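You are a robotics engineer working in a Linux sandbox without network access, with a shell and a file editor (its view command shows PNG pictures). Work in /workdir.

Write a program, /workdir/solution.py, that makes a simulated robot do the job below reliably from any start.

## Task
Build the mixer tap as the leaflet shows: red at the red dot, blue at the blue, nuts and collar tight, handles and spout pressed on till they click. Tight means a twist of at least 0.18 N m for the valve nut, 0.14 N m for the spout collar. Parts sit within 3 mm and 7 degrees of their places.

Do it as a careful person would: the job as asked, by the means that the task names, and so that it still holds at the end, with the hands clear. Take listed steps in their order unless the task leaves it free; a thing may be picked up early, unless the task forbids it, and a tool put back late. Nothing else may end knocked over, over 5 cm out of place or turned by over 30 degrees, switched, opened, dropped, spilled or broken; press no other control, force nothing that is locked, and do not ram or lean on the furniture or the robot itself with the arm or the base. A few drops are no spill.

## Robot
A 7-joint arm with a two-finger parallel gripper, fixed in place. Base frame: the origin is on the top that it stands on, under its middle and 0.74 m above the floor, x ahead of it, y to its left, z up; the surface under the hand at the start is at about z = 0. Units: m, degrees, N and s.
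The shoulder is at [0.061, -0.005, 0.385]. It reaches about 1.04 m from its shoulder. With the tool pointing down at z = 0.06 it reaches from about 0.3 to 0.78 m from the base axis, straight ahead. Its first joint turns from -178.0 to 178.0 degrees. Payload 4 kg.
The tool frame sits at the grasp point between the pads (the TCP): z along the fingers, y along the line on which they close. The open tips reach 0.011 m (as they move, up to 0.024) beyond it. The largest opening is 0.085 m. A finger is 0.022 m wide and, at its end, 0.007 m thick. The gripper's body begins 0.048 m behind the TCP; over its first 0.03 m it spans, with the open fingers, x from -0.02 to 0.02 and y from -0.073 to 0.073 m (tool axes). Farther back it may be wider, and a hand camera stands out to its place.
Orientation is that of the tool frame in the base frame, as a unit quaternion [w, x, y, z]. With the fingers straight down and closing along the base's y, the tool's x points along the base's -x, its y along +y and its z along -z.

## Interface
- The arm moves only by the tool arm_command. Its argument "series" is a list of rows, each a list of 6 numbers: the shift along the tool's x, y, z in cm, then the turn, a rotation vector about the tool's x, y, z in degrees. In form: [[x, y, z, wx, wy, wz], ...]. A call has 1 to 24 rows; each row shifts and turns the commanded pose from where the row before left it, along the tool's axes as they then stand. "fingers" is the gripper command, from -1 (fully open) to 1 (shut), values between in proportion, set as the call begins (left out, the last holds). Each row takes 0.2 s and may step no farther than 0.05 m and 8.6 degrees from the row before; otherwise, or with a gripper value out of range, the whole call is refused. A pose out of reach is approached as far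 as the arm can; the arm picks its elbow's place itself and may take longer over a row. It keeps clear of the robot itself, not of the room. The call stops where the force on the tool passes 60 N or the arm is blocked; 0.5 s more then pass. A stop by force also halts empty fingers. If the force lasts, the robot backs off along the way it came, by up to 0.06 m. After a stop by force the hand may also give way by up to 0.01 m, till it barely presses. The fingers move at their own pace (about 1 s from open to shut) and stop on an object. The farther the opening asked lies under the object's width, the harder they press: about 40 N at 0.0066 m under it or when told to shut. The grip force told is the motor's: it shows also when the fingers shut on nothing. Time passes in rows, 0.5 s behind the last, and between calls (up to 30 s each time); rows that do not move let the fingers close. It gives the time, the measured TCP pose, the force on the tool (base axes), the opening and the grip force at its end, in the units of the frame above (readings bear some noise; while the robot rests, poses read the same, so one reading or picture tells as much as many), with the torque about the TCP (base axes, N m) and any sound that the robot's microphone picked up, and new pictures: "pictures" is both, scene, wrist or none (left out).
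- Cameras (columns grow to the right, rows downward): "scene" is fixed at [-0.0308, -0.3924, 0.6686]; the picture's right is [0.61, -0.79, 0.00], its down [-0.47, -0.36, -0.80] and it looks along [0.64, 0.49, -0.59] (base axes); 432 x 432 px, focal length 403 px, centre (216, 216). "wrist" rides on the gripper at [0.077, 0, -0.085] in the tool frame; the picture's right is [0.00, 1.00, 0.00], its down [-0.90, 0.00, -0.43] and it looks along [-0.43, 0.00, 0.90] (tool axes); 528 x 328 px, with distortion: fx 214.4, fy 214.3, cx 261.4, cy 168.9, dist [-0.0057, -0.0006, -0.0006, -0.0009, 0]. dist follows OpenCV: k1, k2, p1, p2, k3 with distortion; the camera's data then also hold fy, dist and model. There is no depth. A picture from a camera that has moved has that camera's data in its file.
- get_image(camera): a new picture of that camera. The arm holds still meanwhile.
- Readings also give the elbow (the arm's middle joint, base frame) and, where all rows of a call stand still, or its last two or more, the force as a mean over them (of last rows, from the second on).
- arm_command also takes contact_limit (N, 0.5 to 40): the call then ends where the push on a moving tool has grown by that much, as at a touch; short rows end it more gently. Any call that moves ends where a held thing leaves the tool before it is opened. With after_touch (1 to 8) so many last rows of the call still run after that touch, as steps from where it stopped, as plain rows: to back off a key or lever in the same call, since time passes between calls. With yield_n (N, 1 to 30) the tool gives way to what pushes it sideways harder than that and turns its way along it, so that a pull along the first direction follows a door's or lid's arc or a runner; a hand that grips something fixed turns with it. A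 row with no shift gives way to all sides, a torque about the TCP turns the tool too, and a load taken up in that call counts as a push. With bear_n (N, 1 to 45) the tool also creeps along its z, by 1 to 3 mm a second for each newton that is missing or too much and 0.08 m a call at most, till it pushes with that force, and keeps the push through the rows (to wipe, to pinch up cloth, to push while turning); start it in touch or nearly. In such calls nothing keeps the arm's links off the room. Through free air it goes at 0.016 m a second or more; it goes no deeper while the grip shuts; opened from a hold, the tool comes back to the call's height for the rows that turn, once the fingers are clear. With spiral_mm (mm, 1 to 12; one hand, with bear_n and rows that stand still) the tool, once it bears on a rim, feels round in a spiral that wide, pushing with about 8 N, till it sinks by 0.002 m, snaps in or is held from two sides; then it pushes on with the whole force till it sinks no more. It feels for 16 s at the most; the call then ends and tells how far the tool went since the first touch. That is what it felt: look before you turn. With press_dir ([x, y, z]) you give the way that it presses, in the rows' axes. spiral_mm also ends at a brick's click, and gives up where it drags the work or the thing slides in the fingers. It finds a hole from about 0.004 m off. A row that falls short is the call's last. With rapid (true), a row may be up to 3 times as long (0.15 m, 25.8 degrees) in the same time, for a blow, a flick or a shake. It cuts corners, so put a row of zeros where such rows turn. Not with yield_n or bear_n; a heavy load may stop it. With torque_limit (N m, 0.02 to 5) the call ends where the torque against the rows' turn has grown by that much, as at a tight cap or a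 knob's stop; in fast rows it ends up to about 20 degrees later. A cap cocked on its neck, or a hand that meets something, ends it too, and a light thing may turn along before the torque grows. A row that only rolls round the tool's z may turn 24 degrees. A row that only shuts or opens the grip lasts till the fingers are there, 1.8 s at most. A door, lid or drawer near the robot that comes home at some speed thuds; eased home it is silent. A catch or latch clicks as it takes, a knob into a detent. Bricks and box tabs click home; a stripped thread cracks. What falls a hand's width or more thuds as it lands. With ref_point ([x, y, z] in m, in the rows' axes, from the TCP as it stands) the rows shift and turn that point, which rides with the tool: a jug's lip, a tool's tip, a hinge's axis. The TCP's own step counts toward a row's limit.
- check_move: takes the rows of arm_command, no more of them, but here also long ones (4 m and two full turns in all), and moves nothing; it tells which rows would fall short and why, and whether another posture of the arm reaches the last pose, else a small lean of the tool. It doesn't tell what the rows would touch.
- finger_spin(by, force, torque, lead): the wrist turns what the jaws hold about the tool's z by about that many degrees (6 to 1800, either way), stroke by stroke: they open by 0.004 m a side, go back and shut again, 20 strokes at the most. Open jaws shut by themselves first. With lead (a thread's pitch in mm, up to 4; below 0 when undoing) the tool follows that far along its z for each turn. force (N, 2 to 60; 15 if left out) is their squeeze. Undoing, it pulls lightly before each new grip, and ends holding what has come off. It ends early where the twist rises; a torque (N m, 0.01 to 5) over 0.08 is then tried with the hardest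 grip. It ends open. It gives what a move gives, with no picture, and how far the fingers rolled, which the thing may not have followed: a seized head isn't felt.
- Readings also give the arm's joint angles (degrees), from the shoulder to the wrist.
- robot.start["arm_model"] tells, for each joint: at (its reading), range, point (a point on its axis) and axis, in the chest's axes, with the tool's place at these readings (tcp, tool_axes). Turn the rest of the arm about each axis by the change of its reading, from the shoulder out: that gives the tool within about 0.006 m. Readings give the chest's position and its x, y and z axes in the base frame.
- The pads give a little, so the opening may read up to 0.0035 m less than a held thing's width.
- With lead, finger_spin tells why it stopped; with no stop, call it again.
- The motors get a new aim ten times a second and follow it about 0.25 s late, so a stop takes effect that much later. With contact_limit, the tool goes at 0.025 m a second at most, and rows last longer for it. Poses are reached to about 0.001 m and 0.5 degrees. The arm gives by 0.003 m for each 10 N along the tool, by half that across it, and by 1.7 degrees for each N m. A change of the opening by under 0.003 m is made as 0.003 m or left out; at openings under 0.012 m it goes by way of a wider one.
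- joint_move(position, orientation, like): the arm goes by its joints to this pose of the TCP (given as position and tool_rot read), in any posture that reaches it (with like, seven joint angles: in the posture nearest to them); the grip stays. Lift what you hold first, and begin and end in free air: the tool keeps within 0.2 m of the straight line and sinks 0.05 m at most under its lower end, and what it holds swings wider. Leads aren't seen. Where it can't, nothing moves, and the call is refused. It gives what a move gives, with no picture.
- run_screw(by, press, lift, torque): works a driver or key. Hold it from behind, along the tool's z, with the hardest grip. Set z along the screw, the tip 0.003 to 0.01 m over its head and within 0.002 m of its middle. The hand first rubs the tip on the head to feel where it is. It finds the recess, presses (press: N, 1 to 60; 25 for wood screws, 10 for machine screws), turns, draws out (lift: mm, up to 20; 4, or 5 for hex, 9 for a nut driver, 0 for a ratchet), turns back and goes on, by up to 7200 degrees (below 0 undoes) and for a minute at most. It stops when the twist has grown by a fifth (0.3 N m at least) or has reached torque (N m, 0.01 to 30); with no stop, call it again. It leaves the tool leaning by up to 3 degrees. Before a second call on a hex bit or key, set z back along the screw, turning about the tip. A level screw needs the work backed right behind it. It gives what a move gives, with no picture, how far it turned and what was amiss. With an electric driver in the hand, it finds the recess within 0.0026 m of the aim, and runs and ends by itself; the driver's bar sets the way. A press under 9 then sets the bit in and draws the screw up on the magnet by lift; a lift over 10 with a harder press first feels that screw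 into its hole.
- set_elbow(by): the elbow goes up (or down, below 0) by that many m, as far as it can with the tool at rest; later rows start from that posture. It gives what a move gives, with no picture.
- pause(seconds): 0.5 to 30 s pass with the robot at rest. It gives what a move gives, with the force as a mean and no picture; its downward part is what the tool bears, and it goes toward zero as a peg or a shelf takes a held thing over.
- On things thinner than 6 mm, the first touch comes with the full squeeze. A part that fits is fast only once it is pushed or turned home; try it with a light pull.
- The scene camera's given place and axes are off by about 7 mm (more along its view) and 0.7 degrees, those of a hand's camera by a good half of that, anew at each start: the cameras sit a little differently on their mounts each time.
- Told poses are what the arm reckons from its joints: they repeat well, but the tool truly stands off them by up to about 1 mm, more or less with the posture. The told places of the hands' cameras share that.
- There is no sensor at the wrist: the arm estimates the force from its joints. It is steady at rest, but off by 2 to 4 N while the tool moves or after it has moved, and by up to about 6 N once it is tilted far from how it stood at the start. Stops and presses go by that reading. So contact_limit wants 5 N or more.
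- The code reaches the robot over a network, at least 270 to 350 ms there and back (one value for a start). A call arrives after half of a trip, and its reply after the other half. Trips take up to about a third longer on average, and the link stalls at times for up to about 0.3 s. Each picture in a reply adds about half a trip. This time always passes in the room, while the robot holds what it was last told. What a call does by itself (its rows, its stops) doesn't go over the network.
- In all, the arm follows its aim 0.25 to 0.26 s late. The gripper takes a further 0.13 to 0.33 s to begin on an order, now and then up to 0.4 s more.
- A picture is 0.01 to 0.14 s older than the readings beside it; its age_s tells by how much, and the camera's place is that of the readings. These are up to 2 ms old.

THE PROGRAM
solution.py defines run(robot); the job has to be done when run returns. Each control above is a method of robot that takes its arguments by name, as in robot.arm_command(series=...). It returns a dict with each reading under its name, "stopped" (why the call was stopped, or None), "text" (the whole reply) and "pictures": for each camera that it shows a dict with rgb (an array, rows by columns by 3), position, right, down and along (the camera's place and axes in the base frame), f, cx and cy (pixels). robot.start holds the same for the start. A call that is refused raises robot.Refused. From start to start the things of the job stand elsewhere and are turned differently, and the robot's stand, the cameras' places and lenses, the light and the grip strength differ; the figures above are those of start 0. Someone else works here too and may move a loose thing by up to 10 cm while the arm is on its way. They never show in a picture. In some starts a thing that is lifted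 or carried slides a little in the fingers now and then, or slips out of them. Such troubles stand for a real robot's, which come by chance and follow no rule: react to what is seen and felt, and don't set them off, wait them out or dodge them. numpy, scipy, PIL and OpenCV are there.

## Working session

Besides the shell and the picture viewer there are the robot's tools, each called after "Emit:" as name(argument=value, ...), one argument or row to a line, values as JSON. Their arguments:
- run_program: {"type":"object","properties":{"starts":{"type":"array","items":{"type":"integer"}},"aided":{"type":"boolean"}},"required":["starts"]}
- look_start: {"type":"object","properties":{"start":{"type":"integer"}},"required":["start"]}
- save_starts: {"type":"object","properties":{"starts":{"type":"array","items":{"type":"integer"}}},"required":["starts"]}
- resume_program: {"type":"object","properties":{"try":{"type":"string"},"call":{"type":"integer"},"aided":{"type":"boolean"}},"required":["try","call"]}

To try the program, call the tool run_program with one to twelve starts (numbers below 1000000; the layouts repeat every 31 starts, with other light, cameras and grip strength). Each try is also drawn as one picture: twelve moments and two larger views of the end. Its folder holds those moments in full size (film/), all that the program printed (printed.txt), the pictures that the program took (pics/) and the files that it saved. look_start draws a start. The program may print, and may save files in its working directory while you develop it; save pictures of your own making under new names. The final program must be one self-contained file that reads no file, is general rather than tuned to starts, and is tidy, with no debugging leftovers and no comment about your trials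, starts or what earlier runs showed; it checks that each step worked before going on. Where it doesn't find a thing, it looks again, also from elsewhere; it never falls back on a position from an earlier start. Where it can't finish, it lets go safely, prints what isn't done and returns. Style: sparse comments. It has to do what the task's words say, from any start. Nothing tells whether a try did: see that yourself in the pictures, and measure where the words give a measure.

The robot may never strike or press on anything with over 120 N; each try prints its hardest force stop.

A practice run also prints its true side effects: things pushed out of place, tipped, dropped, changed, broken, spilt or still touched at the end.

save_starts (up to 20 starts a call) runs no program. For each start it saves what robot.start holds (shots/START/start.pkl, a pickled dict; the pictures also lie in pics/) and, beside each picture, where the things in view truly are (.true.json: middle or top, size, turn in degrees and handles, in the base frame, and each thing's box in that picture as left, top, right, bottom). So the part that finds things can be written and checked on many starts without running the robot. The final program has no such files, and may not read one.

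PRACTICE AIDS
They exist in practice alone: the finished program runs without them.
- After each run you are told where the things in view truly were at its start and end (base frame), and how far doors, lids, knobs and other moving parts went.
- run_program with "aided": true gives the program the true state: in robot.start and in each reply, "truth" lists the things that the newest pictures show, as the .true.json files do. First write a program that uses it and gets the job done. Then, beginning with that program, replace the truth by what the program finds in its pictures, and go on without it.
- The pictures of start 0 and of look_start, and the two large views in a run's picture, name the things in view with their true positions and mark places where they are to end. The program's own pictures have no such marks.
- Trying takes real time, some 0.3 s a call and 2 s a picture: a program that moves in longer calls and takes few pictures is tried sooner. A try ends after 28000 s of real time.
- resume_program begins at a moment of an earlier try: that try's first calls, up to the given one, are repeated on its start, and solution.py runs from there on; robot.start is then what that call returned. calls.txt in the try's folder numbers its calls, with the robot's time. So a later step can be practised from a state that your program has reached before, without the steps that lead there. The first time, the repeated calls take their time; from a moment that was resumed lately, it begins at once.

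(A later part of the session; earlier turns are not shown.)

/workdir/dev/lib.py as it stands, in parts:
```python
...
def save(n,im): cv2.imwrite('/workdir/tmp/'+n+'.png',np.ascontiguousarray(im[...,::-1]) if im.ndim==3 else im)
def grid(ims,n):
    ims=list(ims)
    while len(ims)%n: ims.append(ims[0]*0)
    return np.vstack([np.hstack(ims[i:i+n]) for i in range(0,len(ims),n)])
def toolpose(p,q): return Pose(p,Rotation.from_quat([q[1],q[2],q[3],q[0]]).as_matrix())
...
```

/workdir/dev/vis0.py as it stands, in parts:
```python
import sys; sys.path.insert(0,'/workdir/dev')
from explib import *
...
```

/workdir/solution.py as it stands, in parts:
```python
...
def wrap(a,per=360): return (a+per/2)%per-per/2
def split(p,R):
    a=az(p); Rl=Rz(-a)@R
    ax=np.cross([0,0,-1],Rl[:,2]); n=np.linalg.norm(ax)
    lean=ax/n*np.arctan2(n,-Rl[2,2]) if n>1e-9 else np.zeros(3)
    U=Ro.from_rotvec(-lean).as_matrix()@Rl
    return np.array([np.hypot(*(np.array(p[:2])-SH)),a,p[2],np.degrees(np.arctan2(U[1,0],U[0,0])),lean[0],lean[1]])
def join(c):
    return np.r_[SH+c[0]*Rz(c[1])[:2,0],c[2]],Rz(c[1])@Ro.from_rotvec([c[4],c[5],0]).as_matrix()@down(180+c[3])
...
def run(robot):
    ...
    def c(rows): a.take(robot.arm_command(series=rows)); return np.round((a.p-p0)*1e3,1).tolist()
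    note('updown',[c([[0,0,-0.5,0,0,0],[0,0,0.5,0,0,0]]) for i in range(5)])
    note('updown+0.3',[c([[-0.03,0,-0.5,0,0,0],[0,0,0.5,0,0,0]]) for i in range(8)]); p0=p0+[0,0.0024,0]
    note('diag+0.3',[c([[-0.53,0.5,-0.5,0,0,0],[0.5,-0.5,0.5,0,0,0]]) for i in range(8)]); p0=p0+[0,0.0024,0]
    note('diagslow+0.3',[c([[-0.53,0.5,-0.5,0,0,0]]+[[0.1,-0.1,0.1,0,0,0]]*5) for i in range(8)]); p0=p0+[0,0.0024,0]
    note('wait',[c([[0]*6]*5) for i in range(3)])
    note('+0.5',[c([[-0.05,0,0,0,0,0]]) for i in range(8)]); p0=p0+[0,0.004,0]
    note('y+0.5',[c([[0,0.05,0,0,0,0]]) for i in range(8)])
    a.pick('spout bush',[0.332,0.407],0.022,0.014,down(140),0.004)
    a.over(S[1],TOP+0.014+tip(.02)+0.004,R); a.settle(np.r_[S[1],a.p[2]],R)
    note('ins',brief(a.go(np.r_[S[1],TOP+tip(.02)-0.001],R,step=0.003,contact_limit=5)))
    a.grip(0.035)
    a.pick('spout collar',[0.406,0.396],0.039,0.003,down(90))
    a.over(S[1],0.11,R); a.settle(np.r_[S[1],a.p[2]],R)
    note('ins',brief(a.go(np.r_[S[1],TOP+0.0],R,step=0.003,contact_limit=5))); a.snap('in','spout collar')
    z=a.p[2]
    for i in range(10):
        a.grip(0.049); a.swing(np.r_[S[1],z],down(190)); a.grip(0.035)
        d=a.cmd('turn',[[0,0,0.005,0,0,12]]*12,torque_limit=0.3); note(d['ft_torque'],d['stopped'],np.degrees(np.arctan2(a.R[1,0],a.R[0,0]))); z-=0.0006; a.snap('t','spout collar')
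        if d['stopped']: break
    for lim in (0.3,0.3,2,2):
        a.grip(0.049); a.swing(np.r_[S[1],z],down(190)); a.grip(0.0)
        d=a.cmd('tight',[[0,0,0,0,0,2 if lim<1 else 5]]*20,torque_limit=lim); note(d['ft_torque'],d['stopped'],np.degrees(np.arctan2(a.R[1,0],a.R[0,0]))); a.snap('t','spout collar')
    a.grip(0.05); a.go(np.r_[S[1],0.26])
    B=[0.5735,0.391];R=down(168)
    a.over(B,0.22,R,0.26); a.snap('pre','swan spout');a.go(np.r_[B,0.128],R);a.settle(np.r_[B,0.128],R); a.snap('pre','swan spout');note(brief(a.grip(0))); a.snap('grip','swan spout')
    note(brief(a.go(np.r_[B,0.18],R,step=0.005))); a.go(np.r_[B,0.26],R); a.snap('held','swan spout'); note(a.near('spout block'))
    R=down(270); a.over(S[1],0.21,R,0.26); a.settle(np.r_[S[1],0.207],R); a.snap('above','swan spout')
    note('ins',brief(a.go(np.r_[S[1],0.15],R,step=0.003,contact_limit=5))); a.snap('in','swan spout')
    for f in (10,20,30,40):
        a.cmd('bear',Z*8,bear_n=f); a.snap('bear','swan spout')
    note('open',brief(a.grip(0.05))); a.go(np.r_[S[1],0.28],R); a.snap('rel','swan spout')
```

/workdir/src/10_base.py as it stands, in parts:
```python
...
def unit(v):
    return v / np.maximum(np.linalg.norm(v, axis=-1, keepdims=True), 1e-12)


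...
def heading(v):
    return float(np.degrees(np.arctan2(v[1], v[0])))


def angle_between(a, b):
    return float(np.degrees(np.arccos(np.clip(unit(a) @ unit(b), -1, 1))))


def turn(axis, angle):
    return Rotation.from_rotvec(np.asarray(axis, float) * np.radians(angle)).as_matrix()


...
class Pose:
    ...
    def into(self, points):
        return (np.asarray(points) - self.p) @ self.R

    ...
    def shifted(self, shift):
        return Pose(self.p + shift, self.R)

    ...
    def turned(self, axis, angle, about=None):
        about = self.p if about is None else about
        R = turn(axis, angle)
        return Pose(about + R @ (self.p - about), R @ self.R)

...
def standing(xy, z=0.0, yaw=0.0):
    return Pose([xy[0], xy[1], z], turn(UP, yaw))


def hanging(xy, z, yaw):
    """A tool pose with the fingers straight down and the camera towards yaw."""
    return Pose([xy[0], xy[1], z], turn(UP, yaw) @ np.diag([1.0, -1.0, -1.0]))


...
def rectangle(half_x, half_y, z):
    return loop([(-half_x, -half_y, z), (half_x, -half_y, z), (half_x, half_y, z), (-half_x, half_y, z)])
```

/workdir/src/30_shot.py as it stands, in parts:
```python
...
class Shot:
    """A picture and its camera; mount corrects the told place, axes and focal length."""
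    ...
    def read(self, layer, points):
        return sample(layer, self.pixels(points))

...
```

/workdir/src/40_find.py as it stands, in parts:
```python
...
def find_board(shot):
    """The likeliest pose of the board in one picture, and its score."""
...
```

View /workdir/tmp/a.png

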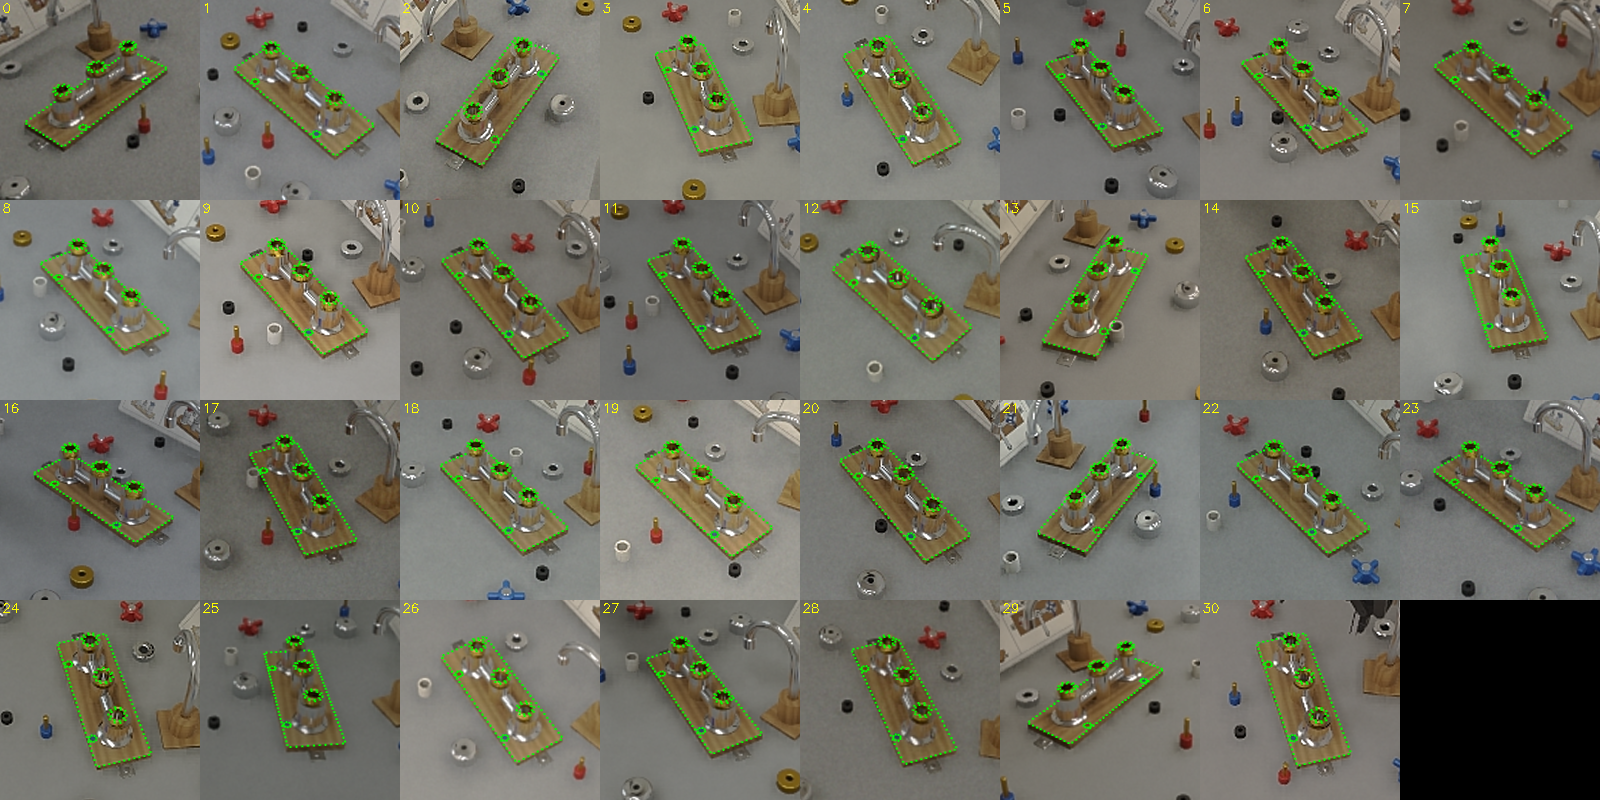

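```bash
cd /workdir && cat > tmp/t.py <<'E'
import sys; sys.path.insert(0,'/workdir/dev')
from lib import *
B=pickle.load(open('tmp/boards.pkl','rb'))
im=np.full((800,1300,3),255,np.uint8); im2=np.full((800,600,3),255,np.uint8)
px=lambda p:(int(700+p[0]*1000),int(430-p[1]*1000))
col={'seat seal':(0,0,0),'valve nut':(200,160,0),'valve shroud':(120,120,120),'spout collar':(0,180,0),'spout bush':(0,200,200),'red cartridge':(255,100,100),'blue cartridge':(100,100,255),'red tap handle':(255,0,0),'blue tap handle':(0,0,255)}
cv2.rectangle(im,px((-.124,-.0445)),px((.124,.0445)),(150,100,0))
ALL={}
for n in range(31):
    T={}
    for f in glob.glob(f'shots/{n}/pics/*.true.json'):
        j=json.load(open(f)); j=j['things'] if isinstance(j,dict) else j
        for t in j: T[(t['name'],tuple(t['centre']))]=t
    b=standing(B[n][0],0,B[n][1]); ALL[n]=list(T.values())
    cv2.putText(im,str(n),px(b.into([0.06,0,0])),0,0.4,(255,0,255))
    rs=[]
    for t in T.values():
        q=b.into(t['centre'])
        if t['name'] in col: cv2.circle(im,px(q),4,col[t['name']],-1); rs.append(np.hypot(t['centre'][0]-.06,t['centre'][1])); cv2.circle(im2,(int(100+t['centre'][0]*500),int(450-t['centre'][1]*500)),3,col[t['name']],-1)
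        elif t['name']=='swan spout':
            d=turn(UP,t['yaw']-90-b.yaw)[:,0]; cv2.arrowedLine(im,px(q-0.046*d),px(q+0.046*d),(150,0,150))
        elif t['name']=='leaflet': print('  leaflet',n,np.round(q,3),round(t['yaw']-b.yaw),t['size'])
        elif t['name']!='spout block': print(n,t['name'],np.round(q,2))
    print(n,len(rs),np.round(sorted(rs),2))
cv2.rectangle(im2,(int(100-52),int(450+60)),(155,450-115),(0,0,0))
save('a',np.hstack([im,im2])); pickle.dump(ALL,open('tmp/all.pkl','wb'))
E
python tmp/t.py
```

```text
0 12 [0.22 0.28 0.32 0.36 0.42 0.43 0.45 0.57 0.58 0.63 0.71 0.74]
1 12 [0.41 0.42 0.47 0.49 0.51 0.55 0.56 0.58 0.62 0.65 0.76 0.78]
2 12 [0.22 0.3  0.32 0.38 0.47 0.51 0.51 0.6  0.69 0.71 0.78 0.83]
  leaflet 3 [-0.042  0.319  0.133] 2 [0.42, 0.193, 0.265]
3 12 [0.22 0.31 0.38 0.41 0.47 0.49 0.53 0.64 0.67 0.72 0.82 0.86]
  leaflet 4 [-0.05   0.334  0.133] 0 [0.42, 0.193, 0.265]
4 12 [0.25 0.26 0.33 0.36 0.37 0.41 0.41 0.51 0.56 0.63 0.73 0.85]
5 12 [0.29 0.3  0.33 0.37 0.45 0.45 0.47 0.57 0.65 0.69 0.73 0.79]
  leaflet 6 [0.019 0.285 0.133] -2 [0.42, 0.193, 0.265]
6 12 [0.3  0.37 0.51 0.52 0.52 0.52 0.57 0.58 0.62 0.68 0.78 0.79]
  leaflet 7 [-0.03   0.312  0.133] 2 [0.42, 0.193, 0.265]
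7 12 [0.24 0.36 0.41 0.42 0.44 0.46 0.51 0.56 0.58 0.59 0.68 0.79]
8 12 [0.29 0.38 0.38 0.45 0.46 0.53 0.53 0.62 0.7  0.79 0.8  0.8 ]
9 12 [0.31 0.31 0.32 0.57 0.58 0.62 0.63 0.67 0.77 0.8  0.8  0.83]
  leaflet 10 [-0.005  0.327  0.133] 2 [0.42, 0.193, 0.265]
10 12 [0.23 0.28 0.32 0.38 0.5  0.52 0.55 0.6  0.6  0.67 0.78 0.79]
11 12 [0.29 0.38 0.38 0.45 0.51 0.52 0.55 0.6  0.7  0.73 0.76 0.8 ]
  leaflet 12 [0.05  0.299 0.133] -3 [0.42, 0.193, 0.265]
12 12 [0.15 0.23 0.29 0.37 0.4  0.46 0.58 0.67 0.69 0.72 0.77 0.82]
  leaflet 13 [0.064 0.306 0.133] 1 [0.42, 0.193, 0.265]
13 12 [0.32 0.35 0.44 0.45 0.53 0.57 0.58 0.63 0.66 0.73 0.76 0.77]
14 12 [0.17 0.23 0.29 0.35 0.46 0.49 0.5  0.53 0.6  0.63 0.72 0.73]
15 12 [0.2  0.26 0.27 0.3  0.34 0.51 0.58 0.58 0.62 0.64 0.71 0.76]
16 12 [0.25 0.25 0.3  0.31 0.47 0.48 0.52 0.53 0.53 0.6  0.7  0.73]
17 12 [0.2  0.23 0.26 0.3  0.35 0.35 0.45 0.46 0.46 0.63 0.66 0.68]
18 12 [0.3  0.38 0.39 0.43 0.46 0.53 0.6  0.66 0.69 0.7  0.82 0.89]
19 12 [0.26 0.3  0.4  0.47 0.48 0.49 0.5  0.53 0.63 0.77 0.79 0.89]
  leaflet 20 [-0.061  0.351  0.133] -1 [0.42, 0.193, 0.265]
20 12 [0.24 0.27 0.29 0.32 0.38 0.47 0.5  0.57 0.73 0.73 0.74 0.78]
21 12 [0.21 0.27 0.31 0.36 0.4  0.43 0.47 0.59 0.63 0.67 0.7  0.76]
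22 12 [0.2  0.32 0.38 0.46 0.47 0.52 0.55 0.65 0.67 0.72 0.81 0.88]
23 12 [0.15 0.31 0.31 0.32 0.34 0.37 0.46 0.51 0.61 0.63 0.69 0.76]
  leaflet 24 [0.082 0.289 0.133] 3 [0.42, 0.193, 0.265]
24 12 [0.2  0.26 0.3  0.41 0.41 0.46 0.46 0.62 0.7  0.7  0.71 0.74]
25 12 [0.27 0.29 0.36 0.37 0.37 0.42 0.44 0.44 0.51 0.71 0.74 0.82]
26 12 [0.28 0.3  0.31 0.38 0.43 0.49 0.57 0.69 0.72 0.78 0.8  0.84]
27 12 [0.13 0.27 0.29 0.32 0.36 0.41 0.47 0.55 0.67 0.72 0.75 0.77]
28 12 [0.24 0.35 0.37 0.39 0.5  0.51 0.51 0.58 0.63 0.81 0.83 0.85]
  leaflet 29 [-0.046  0.309  0.133] -1 [0.42, 0.193, 0.265]
29 12 [0.22 0.25 0.3  0.34 0.4  0.47 0.52 0.53 0.65 0.72 0.75 0.8 ]
30 12 [0.15 0.19 0.29 0.37 0.39 0.39 0.45 0.53 0.54 0.61 0.62 0.78]
```

View /workdir/tmp/a.png

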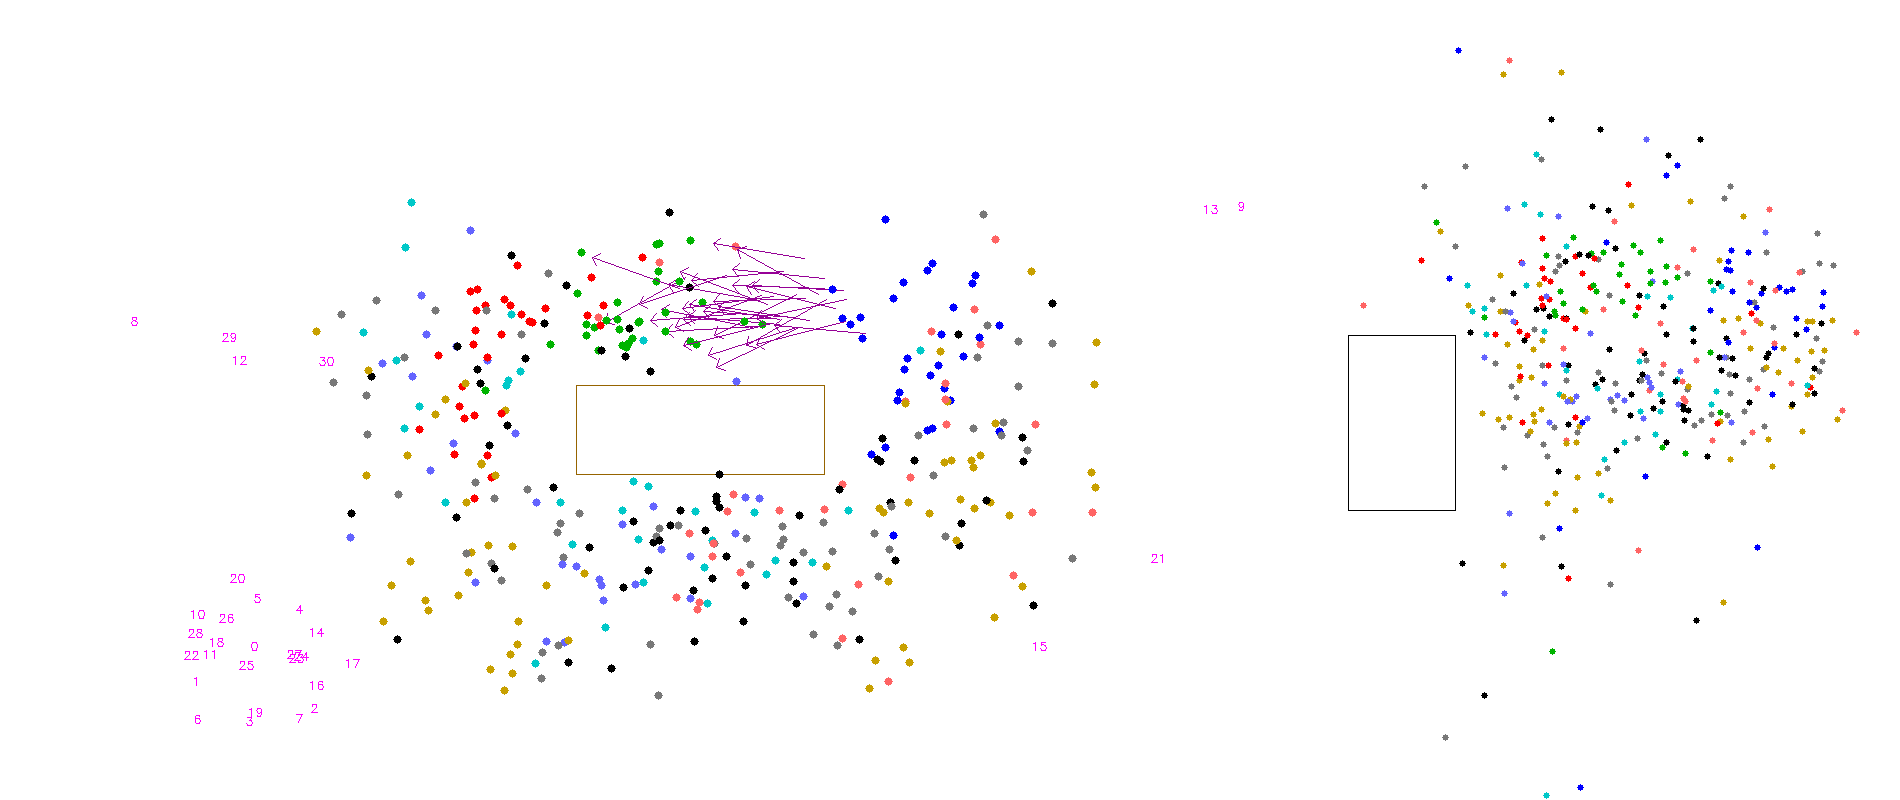

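```bash
cd /workdir && df -h . | tail -1; cat runs/012_start3/pics/070_wrist.json; head -5 runs/012_start3/calls.txt; grep -h "reach" runs/*/notes.txt runs/*/printed.txt | cut -c1-500 | head -12
cat > src/50_arm.py <<'E'
# ---------------------------------------------------------------- the arm

SHOULDER = np.array([0.06, 0.0, 0.385])
UPPER_ARM, FOREARM, WRIST_TO_TCP = 0.4208, 0.3143, 0.3095


def polar(tool):
    """A tool pose as radius, azimuth and height about the shoulder, then roll and lean."""
    azimuth = heading(tool.p - SHOULDER)
    R = turn(UP, -azimuth) @ tool.R
    lean = unit(np.cross(-UP, R[:, 2])) * angle_between(-UP, R[:, 2])
    roll = heading((turn(lean, -1) @ R)[:, 0])
    return np.array([np.hypot(*(tool.p - SHOULDER)[:2]), azimuth, tool.p[2], roll, lean[0], lean[1]])


def from_polar(c):
    return standing(SHOULDER, 0, c[1]) @ hanging((c[0], 0), c[2], c[3]).turned([c[4], c[5], 0], 1)


def line(start, end, step=0.047, angle=8.2):
    """Poses that lead straight from start to end."""
    distance, total = start.gap(end)
    count = max(1, int(np.ceil(max(distance / step, total / angle))))
    spin = Rotation.from_matrix(end.R @ start.R.T).as_rotvec(degrees=True)
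    return [start.turned(spin, t).shifted(t * (end.p - start.p)) for t in np.arange(1, count + 1) / count]


def arc(start, end):
    """Poses that lead round the shoulder from one polar pose to another."""
    d = end - start
    length = np.linalg.norm([d[0], np.radians(d[1]) * max(start[0], end[0]), d[2]])
    count = max(1, int(length / 0.05), int(abs(d[1] + d[3]) / 8.6))
    while True:
        poses = [from_polar(start + t * d) for t in np.linspace(0, 1, count + 1)]
        if (np.array([a.gap(b) for a, b in zip(poses, poses[1:])]) < (0.048, 8.4)).all():
            return poses[1:]
        count += 1


class Arm:
    """The robot's calls in terms of poses. aim is the commanded pose, tool the measured one."""

    def __init__(self, robot):
        self.robot = robot
        self.take(robot.start)
        self.aim = self.tool

    def take(self, reading):
        w, x, y, z = reading["tool_rot"]
        self.tool = Pose(reading["position"], Rotation.from_quat([x, y, z, w]).as_matrix())
        self.opening, self.joints = reading["width"], np.array(reading["joint angles"])
        self.reading = reading

    def rows(self, poses):
        return [np.r_[100 * a.into(b.p), Rotation.from_matrix(a.R.T @ b.R).as_rotvec(degrees=True)].tolist()
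                for a, b in zip([self.aim] + poses, poses)]

    def send(self, poses, opening=None, **options):
        """Moves through the poses; gives the reason if it ended early."""
        if opening is not None:
            options["fingers"] = float(np.clip(1 - 2 * opening / FULL_OPENING, -1, 1))
        for first in range(0, len(poses), 24):
            batch = poses[first:first + 24]
            self.take(self.robot.arm_command(series=self.rows(batch), **options))
            stop = self.reading["stopped"] or ("out of reach" if "out of reach" in self.reading["text"] else None)
            if stop:
                way = unit(batch[-1].p - self.aim.p)
                on_line = self.aim.shifted(way * (way @ (self.tool.p - self.aim.p)))
                self.aim = on_line if "row's line" in stop else self.tool
                return stop
            self.aim = batch[-1]
        return None

    def grip(self, opening):
        self.send([self.aim], opening)

    def polar(self):
        """Where the tool is; the last joint tells on which side of a half turn the roll lies."""
        c = polar(self.aim)
        c[3] = self.joints[6] + wrap(c[3] - self.joints[6])
        return c


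E
cat > dev/devlog.py <<'E'

# ---- development logging
import pickle as _pickle, time as _time, traceback as _tb
np.set_printoptions(precision=4, suppress=True, linewidth=200)
def note(*a):
    with open('notes.txt', 'a') as f: print(*a, file=f)
class _Log:
    def __init__(s, robot):
        s._r = robot; s.start = robot.start; s.Refused = robot.Refused; s.n = 0
        s._dump('start', {}, robot.start)
    def _dump(s, name, kw, d):
        rec = {k: v for k, v in d.items() if k != 'pictures'}
        rec['pictures'] = {c: {k: v for k, v in p.items() if k != 'rgb'} for c, p in (d.get('pictures') or {}).items()}
        with open('log.pkl', 'ab') as f: _pickle.dump((s.n, name, kw, rec), f)
        if d.get('pictures') and d.get('truth') is not None: _Log.truth = d['truth']
    def __getattr__(s, name):
        def call(**kw):
            s.n += 1
            try: d = getattr(s._r, name)(**kw)
            except s.Refused as e:
                note('#%d' % s.n, name, 'REFUSED', e); raise
            s._dump(name, kw, d)
            skip = ('t:', 'position', 'tool_rot', 'force:', 'ft_torque', 'width', 'grasp_force', 'joint angles', 'elbow', 'chest', 'truth', 'joints allow', 'mean force')
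            k2 = {k: (len(v) if k == 'series' else round(v, 3) if isinstance(v, float) else v) for k, v in kw.items()}
            extra = ' | '.join(l for l in d['text'].split('\n') if not l.startswith(skip))[:330] if name != 'get_image' else ''
            vals = ' '.join(str(d[k]) for k in ('t', 'position', 'force', 'width', 'grasp_force') if k in d)
            if 'joint angles' in d: vals += ' tz %s j%s' % (d['ft_torque'][2], [round(j) for j in d['joint angles']])
            note('  #%d' % s.n, name[:5], ' '.join('%s=%s' % (k[:7], v) for k, v in k2.items()), vals.replace(', ', ','), extra)
            return d
        return call
_Log.truth = None
_run = run
def run(robot):
    t = _time.process_time()
    try: _run(_Log(robot))
    except BaseException:
        note(_tb.format_exc()); raise
    finally: note('cpu', round(_time.process_time() - t))
E
cat > dev/build.py <<'E'
"""build.py [final | extra files...]: lines ending in '#DEV' are left out of the final build."""
import glob,sys
s=''.join(open(f).read() for f in sorted(glob.glob('/workdir/src/*.py')))
if sys.argv[1:]==['final']:
    s=''.join(l for l in s.splitlines(True) if not l.rstrip().endswith('#DEV')).rstrip()+'\n'
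else:
    for f in sys.argv[1:]: s+='\n'+open(f).read()
    s+=open('/workdir/dev/devlog.py').read()
compile(s,'solution.py','exec')
open('/workdir/solution.py','w').write(s); print(len(s.splitlines()),'lines')
E
cat > tmp/x_survey.py <<'E'
def run(robot):
    arm=Arm(robot)
    board,_=find_board(Shot(robot.start['pictures']['scene']))
    for side in (-1,1):
        for x,y in [(-.25,.0),(-.25,.16),(0,.16),(.25,.16),(.25,.0),(0,-.04)][::-side]:
            c=polar(hanging(board.out([x,side*y,0]),0.31,board.yaw+90*side))
            c[0]=np.clip(c[0],0.27,0.67); c[3]=np.clip(c[3],-155,155)
            arm.aim=arm.tool
            arm.send(arc(arm.polar(),c)); robot.get_image(camera='wrist')
    robot.get_image(camera='scene')
E
python dev/build.py tmp/x_survey.py
```

```text
/dev/vda        252G  1.6G   80G   2% /
{"position": [0.3923, 0.3587, 0.1736], "right": [-0.6439, -0.7651, -0.0013], "down": [-0.6903, 0.5802, 0.4323], "along": [-0.33, 0.2792, -0.9018], "f": 214.4, "cx": 261.4, "cy": 168.9, "fy": 214.3, "dist": [-0.0057, -0.0006, -0.0006, -0.0009, 0], "model": "radial", "age_s": 0.029}1 5.6 s arm_command
2 8.2 s arm_command
3 9.8 s arm_command
4 11.1 s arm_command
5 12.3 s arm_command
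out of reach, approached as far as the arm can: row 1 (row 1: joint 6 at its end (1 is at the shoulder); short by 0.007 m and 0.0 degrees)
out of reach, approached as far as the arm can: row 1 (row 1: joint 6 at its end (1 is at the shoulder); short by 0.015 m and 6.0 degrees)
out of reach, approached as far as the arm can: row 1 (row 1: joint 6 at its end (1 is at the shoulder); short by 0.033 m and 7.0 degrees)
out of reach, approached as far as the arm can: row 1 (row 1: joint 6 at its end (1 is at the shoulder); short by 0.031 m and 6.0 degrees)
would fall short: row 3, 4, 5, 6 (row 3: the arm would meet the robot's body; short by 0.006 m and 0.0 degrees; no clear posture reaches the last pose from here; it does with the tool turned by [7.0, 13.0, -4.0] degrees about the base axes)
every row is in reach
every row is in reach
every row is in reach
every row is in reach
out of reach, approached as far as the arm can: row 1 (row 1: joint 7 at its end (1 is at the shoulder); short by 0.043 m and 0.0 degrees)
out of reach, approached as far as the arm can: row 1 (row 1: joint 7 at its end (1 is at the shoulder); short by 0.03 m and 1.0 degrees)
572 lines
```

Emit:
run_program(
  starts=[0,8,9,12,7,30],
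  aided=true,
)

```text
start 0: the program ran to its end; ended at 34 s after 25 calls; force stops 0; side effects: none; picture: runs/013_start0/film.png
truly, at the start (base frame, m): seat seal middle [0.286, 0.283, 0.007], turned -114.0 degrees; red cartridge middle [0.498, 0.12, 0.027], turned 86.0 degrees; valve shroud middle [0.284, 0.17, 0.014], turned -7.0 degrees; seat seal middle [0.462, 0.111, 0.007], turned -2.0 degrees; blue cartridge middle [0.221, 0.275, 0.027], turned 82.0 degrees; valve shroud middle [0.688, 0.078, 0.014], turned 121.0 degrees; spout bush middle [0.622, 0.091, 0.014], turned -73.0 degrees; valve nut middle [0.268, 0.057, 0.007], turned 13.0 degrees; red tap handle middle [0.285, 0.363, 0.014], turned -55.0 degrees; valve nut middle [0.804, 0.037, 0.007], turned 50.0 degrees; blue tap handle middle [0.713, 0.285, 0.014], turned -134.0 degrees; spout collar middle [0.467, 0.41, 0.007], turned 173.0 degrees; swan spout middle [0.572, 0.34, 0.089], turned -98.0 degrees
truly, at the end (base frame, m): seat seal middle [0.286, 0.283, 0.007], turned -114.0 degrees; red cartridge middle [0.498, 0.12, 0.027], turned 86.0 degrees; valve shroud middle [0.284, 0.17, 0.014], turned -7.0 degrees; seat seal middle [0.462, 0.111, 0.007], turned -2.0 degrees; blue cartridge middle [0.221, 0.275, 0.027], turned 82.0 degrees; valve shroud middle [0.688, 0.078, 0.014], turned 121.0 degrees; spout bush middle [0.622, 0.091, 0.014], turned -73.0 degrees; valve nut middle [0.268, 0.057, 0.007], turned 13.0 degrees; red tap handle middle [0.285, 0.363, 0.014], turned -55.0 degrees; valve nut middle [0.804, 0.037, 0.007], turned 50.0 degrees; blue tap handle middle [0.713, 0.285, 0.014], turned -134.0 degrees; spout collar middle [0.467, 0.41, 0.007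], turned 173.0 degrees; swan spout middle [0.572, 0.34, 0.089], turned -98.0 degrees

start 8: the program ran to its end; ended at 36 s after 25 calls; force stops 0; side effects: none; picture: runs/013_start8/film.png
truly, at the start (base frame, m): seat seal middle [0.249, 0.22, 0.007], turned -27.0 degrees; red cartridge middle [0.218, 0.779, 0.027], turned 40.0 degrees; valve shroud middle [0.318, 0.369, 0.014], turned -15.0 degrees; seat seal middle [0.302, 0.661, 0.007], turned -179.0 degrees; blue cartridge middle [0.317, 0.467, 0.027], turned -154.0 degrees; valve shroud middle [0.282, 0.582, 0.014], turned -173.0 degrees; spout bush middle [0.249, 0.491, 0.014], turned -119.0 degrees; valve nut middle [0.201, 0.35, 0.007], turned 153.0 degrees; red tap handle middle [0.043, 0.38, 0.014], turned 100.0 degrees; valve nut middle [0.322, 0.756, 0.007], turned -163.0 degrees; blue tap handle middle [0.116, 0.8, 0.014], turned 22.0 degrees; spout collar middle [0.073, 0.456, 0.007], turned 72.0 degrees; swan spout middle [0.062, 0.656, 0.089], turned 30.0 degrees
truly, at the end (base frame, m): seat seal middle [0.249, 0.22, 0.007], turned -27.0 degrees; red cartridge middle [0.218, 0.779, 0.027], turned 40.0 degrees; valve shroud middle [0.318, 0.369, 0.014], turned -15.0 degrees; seat seal middle [0.302, 0.661, 0.007], turned -179.0 degrees; blue cartridge middle [0.317, 0.467, 0.027], turned -154.0 degrees; valve shroud middle [0.282, 0.582, 0.014], turned -173.0 degrees; spout bush middle [0.249, 0.491, 0.014], turned -119.0 degrees; valve nut middle [0.201, 0.35, 0.007], turned 153.0 degrees; red tap handle middle [0.043, 0.38, 0.014], turned 100.0 degrees; valve nut middle [0.322, 0.756, 0.007], turned -163.0 degrees; blue tap handle middle [0.116, 0.8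, 0.014], turned 22.0 degrees; spout collar middle [0.073, 0.456, 0.007], turned 72.0 degrees; swan spout middle [0.062, 0.656, 0.089], turned 30.0 degrees; leaflet middle [-0.138, 0.458, 0.133], turned 87.0 degrees

start 9: the program ran to its end; ended at 36 s after 25 calls; force stops 0; side effects: none; picture: runs/013_start9/film.png
truly, at the start (base frame, m): seat seal middle [0.671, 0.15, 0.007], turned -69.0 degrees; red cartridge middle [0.555, 0.365, 0.027], turned 28.0 degrees; valve shroud middle [0.804, 0.357, 0.014], turned 155.0 degrees; seat seal middle [0.636, 0.334, 0.007], turned -133.0 degrees; blue cartridge middle [0.731, 0.436, 0.027], turned 79.0 degrees; valve shroud middle [0.269, 0.242, 0.014], turned 83.0 degrees; spout bush middle [0.541, 0.305, 0.014], turned 10.0 degrees; valve nut middle [0.815, 0.257, 0.007], turned 37.0 degrees; red tap handle middle [0.821, 0.125, 0.014], turned -111.0 degrees; valve nut middle [0.2, 0.278, 0.007], turned 29.0 degrees; blue tap handle middle [0.365, 0.055, 0.014], turned -122.0 degrees; spout collar middle [0.64, 0.075, 0.007], turned 170.0 degrees; swan spout middle [0.583, 0.085, 0.089], turned 80.0 degrees; spout block middle [0.537, 0.094, 0.024], turned 170.0 degrees
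truly, at the end (base frame, m): seat seal middle [0.671, 0.15, 0.007], turned -69.0 degrees; red cartridge middle [0.555, 0.365, 0.027], turned 28.0 degrees; valve shroud middle [0.804, 0.357, 0.014], turned 155.0 degrees; seat seal middle [0.636, 0.334, 0.007], turned -133.0 degrees; blue cartridge middle [0.731, 0.436, 0.027], turned 79.0 degrees; valve shroud middle [0.269, 0.242, 0.014], turned 83.0 degrees; spout bush middle [0.541, 0.305, 0.014], turned 10.0 degrees; valve nut middle [0.815, 0.257, 0.007], turned 37.0 degrees; red tap handle middle [0.821, 0.125, 0.014], turned -111.0 degrees; valve nut middle [0.2, 0.278, 0.007], turned 29.0 degrees; blue tap handle middle [0.365, 0.055, 0.014], turned -122.0 degrees; spout collar middle [0.64, 0.075, 0.007], turned 170.0 degrees; swan spout middle [0.583, 0.085, 0.089], turned 80.0 degrees; spout block middle [0.537, 0.094, 0.024], turned 170.0 degrees; leaflet middle [0.668, -0.086, 0.133], turned 175.0 degrees

start 12: the program ran to its end; ended at 40 s after 26 calls; force stops 0; side effects: none; picture: runs/013_start12/film.png
truly, at the start (base frame, m): seat seal middle [0.331, 0.377, 0.007], turned -132.0 degrees; red cartridge middle [0.687, 0.236, 0.027], turned -37.0 degrees; valve shroud middle [0.206, 0.046, 0.014], turned -162.0 degrees; seat seal middle [0.6, 0.622, 0.007], turned 33.0 degrees; blue cartridge middle [0.448, 0.1, 0.027], turned 144.0 degrees; valve shroud middle [0.649, 0.503, 0.014], turned -94.0 degrees; spout bush middle [0.585, 0.244, 0.014], turned -175.0 degrees; valve nut middle [0.326, 0.107, 0.007], turned 24.0 degrees; red tap handle middle [0.24, 0.147, 0.014], turned 117.0 degrees; valve nut middle [0.638, 0.379, 0.007], turned 138.0 degrees;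 blue tap handle middle [0.533, 0.549, 0.014], turned 74.0 degrees; spout collar middle [0.311, 0.269, 0.007], turned 174.0 degrees; swan spout middle [0.422, 0.383, 0.089], turned -20.0 degrees; leaflet middle [0.264, 0.531, 0.133], turned 42.0 degrees; spout block middle [0.438, 0.427, 0.024], turned 70.0 degrees
truly, at the end (base frame, m): seat seal middle [0.331, 0.377, 0.007], turned -132.0 degrees; red cartridge middle [0.687, 0.236, 0.027], turned -37.0 degrees; valve shroud middle [0.206, 0.046, 0.014], turned -162.0 degrees; seat seal middle [0.6, 0.622, 0.007], turned 33.0 degrees; blue cartridge middle [0.448, 0.1, 0.027], turned 144.0 degrees; valve shroud middle [0.649, 0.503, 0.014], turned -94.0 degrees; spout bush middle [0.585, 0.244, 0.014], turned -175.0 degrees; valve nut middle [0.326, 0.107, 0.007], turned 24.0 degrees; red tap handle middle [0.24, 0.147, 0.014], turned 117.0 degrees; valve nut middle [0.638, 0.379, 0.007], turned 138.0 degrees; blue tap handle middle [0.533, 0.549, 0.014], turned 74.0 degrees; spout collar middle [0.311, 0.269, 0.007], turned 174.0 degrees; swan spout middle [0.422, 0.383, 0.089], turned -20.0 degrees; spout block middle [0.438, 0.427, 0.024], turned 70.0 degrees

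start 7: the program ran to its end; ended at 44 s after 26 calls; force stops 0; side effects: none; picture: runs/013_start7/film.png
truly, at the start (base frame, m): seat seal middle [0.479, 0.14, 0.007], turned 11.0 degrees; red cartridge middle [0.428, 0.457, 0.027], turned -178.0 degrees; valve shroud middle [0.11, 0.407, 0.014], turned -62.0 degrees; seat seal middle [0.39, 0.132, 0.007], turned -72.0 degrees; blue cartridge middle [0.504, 0.337, 0.027], turned 34.0 degrees; valve shroud middle [0.839, 0.157, 0.014], turned -45.0 degrees; spout bush middle [0.479, 0.178, 0.014], turned 174.0 degrees; valve nut middle [0.238, 0.168, 0.007], turned 77.0 degrees; red tap handle middle [0.242, 0.376, 0.014], turned -79.0 degrees; valve nut middle [0.641, 0.057, 0.007], turned -16.0 degrees; blue tap handle middle [0.665, 0.317, 0.014], turned 28.0 degrees; spout collar middle [0.346, 0.426, 0.007], turned 118.0 degrees; swan spout middle [0.498, 0.4, 0.089], turned -90.0 degrees; leaflet middle [0.44, 0.601, 0.133], turned 2.0 degrees
truly, at the end (base frame, m): seat seal middle [0.479, 0.14, 0.007], turned 11.0 degrees; red cartridge middle [0.428, 0.457, 0.027], turned -178.0 degrees; valve shroud middle [0.11, 0.407, 0.014], turned -62.0 degrees; seat seal middle [0.39, 0.132, 0.007], turned -72.0 degrees; blue cartridge middle [0.504, 0.337, 0.027], turned 34.0 degrees; valve shroud middle [0.839, 0.157, 0.014], turned -45.0 degrees; spout bush middle [0.479, 0.178, 0.014], turned 174.0 degrees; valve nut middle [0.238, 0.168, 0.007], turned 77.0 degrees; red tap handle middle [0.242, 0.376, 0.014], turned -79.0 degrees; valve nut middle [0.641, 0.057, 0.007], turned -16.0 degrees; blue tap handle middle [0.665, 0.317, 0.014], turned 28.0 degrees; spout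 collar middle [0.346, 0.426, 0.007], turned 118.0 degrees; swan spout middle [0.498, 0.4, 0.089], turned -90.0 degrees; leaflet middle [0.44, 0.601, 0.133], turned 2.0 degrees

start 30: the program ran to its end; ended at 41 s after 26 calls; force stops 0; side effects: none; picture: runs/013_start30/film.png
truly, at the start (base frame, m): seat seal middle [0.485, 0.151, 0.007], turned 123.0 degrees; red cartridge middle [0.521, 0.253, 0.027], turned -93.0 degrees; valve shroud middle [0.208, -0.035, 0.014], turned 56.0 degrees; seat seal middle [0.638, 0.185, 0.007], turned -9.0 degrees; blue cartridge middle [0.434, 0.11, 0.027], turned -118.0 degrees; valve shroud middle [0.575, 0.354, 0.014], turned -78.0 degrees; spout bush middle [0.449, 0.015, 0.014], turned 172.0 degrees; valve nut middle [0.421, -0.101, 0.007], turned -35.0 degrees; red tap handle middle [0.244, 0.055, 0.014], turned 70.0 degrees; valve nut middle [0.686, 0.467, 0.007], turned -90.0 degrees; blue tap handle middle [0.413, 0.415, 0.014], turned -4.0 degrees; spout collar middle [0.168, 0.265, 0.007], turned 25.0 degrees; swan spout middle [0.221, 0.289, 0.089], turned -65.0 degrees; spout block middle [0.264, 0.308, 0.024], turned 25.0 degrees
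truly, at the end (base frame, m): seat seal middle [0.485, 0.151, 0.007], turned 123.0 degrees; red cartridge middle [0.521, 0.253, 0.027], turned -93.0 degrees; valve shroud middle [0.208, -0.035, 0.014], turned 56.0 degrees; seat seal middle [0.638, 0.185, 0.007], turned -9.0 degrees; blue cartridge middle [0.434, 0.11, 0.027], turned -118.0 degrees; valve shroud middle [0.575, 0.354, 0.014], turned -78.0 degrees; spout bush middle [0.449, 0.015, 0.014], turned 172.0 degrees; valve nut middle [0.421, -0.101, 0.007], turned -35.0 degrees; red tap handle middle [0.244, 0.055, 0.014], turned 70.0 degrees; valve nut middle [0.686, 0.467, 0.007], turned -90.0 degrees; blue tap handle middle [0.413, 0.415, 0.014], turned -4.0 degrees; spout collar middle [0.168, 0.265, 0.007], turned 25.0 degrees; swan spout middle [0.221, 0.289, 0.089], turned -65.0 degrees; spout block middle [0.264, 0.308, 0.024], turned 25.0 degrees; leaflet middle [0.143, 0.44, 0.133], turned 45.0 degrees
```

```bash
cd /workdir; ls runs/013_start30/pics | head -8; cut -c1-220 runs/013_start30/notes.txt | grep -v get_i; grep -h "reach\|stopped" runs/013*/notes.txt | cut -c1-400
cat >> dev/lib.py <<'E'
def note(*a): print(*a)
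def records(run):
    out=[]
    with open(run+'/log.pkl','rb') as f:
        while True:
            try: out.append(pickle.load(f))
            except EOFError: return out
def pictures(run,cam='wrist'):
    """[(call number, picture, tool, opening, truth)]"""
    out=[]
    for n,name,kw,d in records(run):
        if 'position' in d and name!='check_move': tool,w=toolpose(d['position'],d['tool_rot']),d['width']
        if cam in d['pictures']:
            im=cv2.imread(f'{run}/pics/{n:03d}_{cam}.png')
            if im is None: continue
            out.append((n,dict(d['pictures'][cam],rgb=np.ascontiguousarray(im[...,::-1])),tool,w,d.get('truth')))
    return out
E
cat > tmp/t.py <<'E'
import sys; sys.path.insert(0,'/workdir/dev')
from lib import *
P=pictures('runs/013_start30')
save('a',grid([p[1]['rgb'] for p in P[1:]],3))
E
python tmp/t.py
```

```text
000_scene.json
000_scene.png
000_wrist.json
000_wrist.png
004_wrist.json
004_wrist.png
006_wrist.json
006_wrist.png
  #1 arm_c series=24 6.0 [0.3368,0.0996,0.3174] [0.5,1.0,0.7] 0.0853 0.0 tz -0.11 j[26,5,7,120,-1,56,-39] 
  #2 arm_c series=3 7.5 [0.3162,0.0854,0.3104] [0.7,2.1,0.5] 0.0853 0.2 tz -0.29 j[26,2,8,124,0,54,-63] 
  #4 arm_c series=4 9.8 [0.3211,-0.0704,0.3104] [0.1,1.7,-0.2] 0.0853 0.0 tz 0.03 j[7,2,23,124,-1,54,-29] 
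  #6 arm_c series=6 12.6 [0.4883,0.1097,0.31] [-0.1,2.4,-0.7] 0.0853 0.0 tz -0.26 j[27,24,18,96,-8,61,-52] 
  #8 arm_c series=6 15.3 [0.6674,0.2838,0.3096] [-0.9,1.4,-0.3] 0.0853 0.1 tz -0.15 j[29,58,16,30,-13,93,-66] 
  #10 arm_c series=4 17.5 [0.5551,0.3965,0.3115] [-0.1,-0.6,0.5] 0.0853 0.1 tz -0.25 j[44,50,16,47,-12,84,-78] 
  #12 arm_c series=6 20.3 [0.3489,0.2509,0.3095] [-0.4,0.2,0.2] 0.0853 0.1 tz -0.22 j[53,16,16,107,-6,58,-79] 
  #14 arm_c series=22 26.1 [0.4059,0.1935,0.3106] [-0.2,2.4,-1.1] 0.0853 0.1 tz 0.01 j[16,19,-17,104,6,58,99] 
  #16 arm_c series=6 28.8 [0.5561,0.3973,0.3082] [0.0,-1.5,0.2] 0.0853 0.0 tz -0.07 j[34,51,-13,45,10,85,91] 
  #18 arm_c series=4 31.0 [0.4428,0.5112,0.3095] [0.1,-0.3,-0.2] 0.0853 0.0 tz -0.03 j[49,51,-13,45,11,84,76] 
  #20 arm_c series=6 34.4 [0.2655,0.3366,0.3102] [-1.0,0.4,-0.5] 0.0853 0.1 tz -0.05 j[46,19,-17,104,6,58,70] 
  #22 arm_c series=4 36.6 [0.1044,0.2656,0.3107] [-1.0,2.0,-0.1] 0.0853 0.0 tz -0.19 j[56,3,-25,124,1,54,53] 
  #24 arm_c series=7 39.4 [0.3176,0.0853,0.3098] [1.4,0.4,-0.7] 0.0853 0.0 tz 0.03 j[20,2,2,124,0,54,118] 
cpu 1[ WARN:0@0.253] global loadsave.cpp:275 findDecoder imread_('runs/013_start30/pics/003_wrist.png'): can't open/read file: check file path/integrity
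[ WARN:0@0.253] global loadsave.cpp:275 findDecoder imread_('runs/013_start30/pics/005_wrist.png'): can't open/read file: check file path/integrity
[ WARN:0@0.253] global loadsave.cpp:275 findDecoder imread_('runs/013_start30/pics/007_wrist.png'): can't open/read file: check file path/integrity
[ WARN:0@0.272] global loadsave.cpp:275 findDecoder imread_('runs/013_start30/pics/015_wrist.png'): can't open/read file: check file path/integrity
[ WARN:0@0.272] global loadsave.cpp:275 findDecoder imread_('runs/013_start30/pics/017_wrist.png'): can't open/read file: check file path/integrity
[ WARN:0@0.288] global loadsave.cpp:275 findDecoder imread_('runs/013_start30/pics/025_wrist.png'): can't open/read file: check file path/integrity
```

View /workdir/tmp/a.png

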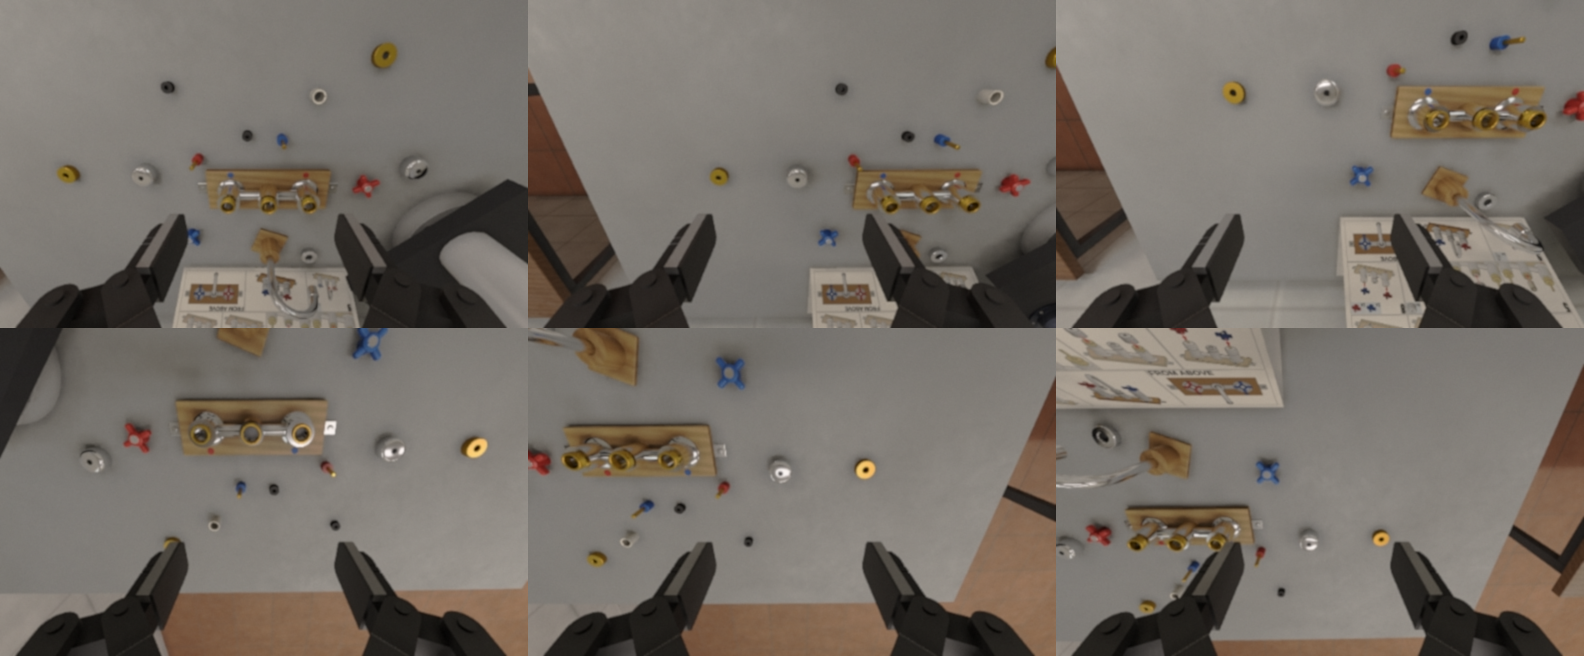

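```bash
cd /workdir && ls runs/013_start30/pics/*.png | xargs -n1 basename | tr '\n' ' '; ls runs/013_start0/pics/*.png | xargs -n1 basename | tr '\n' ' '; python - <<'E'
p='/workdir/dev/devlog.py'; s=open(p).read()
s=s.replace("{c: {k: v for k, v in p.items() if k != 'rgb'} for","{c: dict(p, rgb=cv2.imencode('.png', np.asarray(p['rgb']))[1]) for")
open(p,'w').write(s)
p='/workdir/dev/lib.py'; s=open(p).read()
s=s.replace("""            im=cv2.imread(f'{run}/pics/{n:03d}_{cam}.png')
            if im is None: continue
            out.append((n,dict(d['pictures'][cam],rgb=np.ascontiguousarray(im[...,::-1])),tool,w,d.get('truth')))""","""            p=d['pictures'][cam]
            if 'rgb' in p: im=cv2.imdecode(p['rgb'],1)
            else:
                f=[f for f in glob.glob(f'{run}/pics/*_{cam}.json') if np.allclose(json.load(open(f))['position'],p['position'],atol=1e-4)]
                if not f: continue
                im=np.ascontiguousarray(cv2.imread(f[0][:-4]+'png')[...,::-1])
            out.append((n,dict(p,rgb=im),tool,w,d.get('truth')))""")
open(p,'w').write(s)
E
cat > tmp/t.py <<'E'
import sys; sys.path.insert(0,'/workdir/dev')
from lib import *
ims=[]
for r in sorted(glob.glob('runs/013*')):
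    P=pictures(r); print(r,len(P)); ims+=[P[-3][1]['rgb'],P[-7][1]['rgb']]
save('a',grid(ims,3))
E
python tmp/t.py
```

```text
000_scene.png 000_wrist.png 004_wrist.png 006_wrist.png 009_wrist.png 011_wrist.png 013_wrist.png 016_wrist.png 019_wrist.png 021_wrist.png 023_wrist.png 026_wrist.png 029_wrist.png 031_wrist.png 032_scene.png 000_scene.png 000_wrist.png 002_wrist.png 005_wrist.png 007_wrist.png 010_wrist.png 012_wrist.png 014_wrist.png 017_wrist.png 019_wrist.png 021_wrist.png 024_wrist.png 026_wrist.png 028_wrist.png 030_scene.png runs/013_start0 13
runs/013_start12 13
runs/013_start30 13
runs/013_start7 13
runs/013_start8 13
runs/013_start9 13
```

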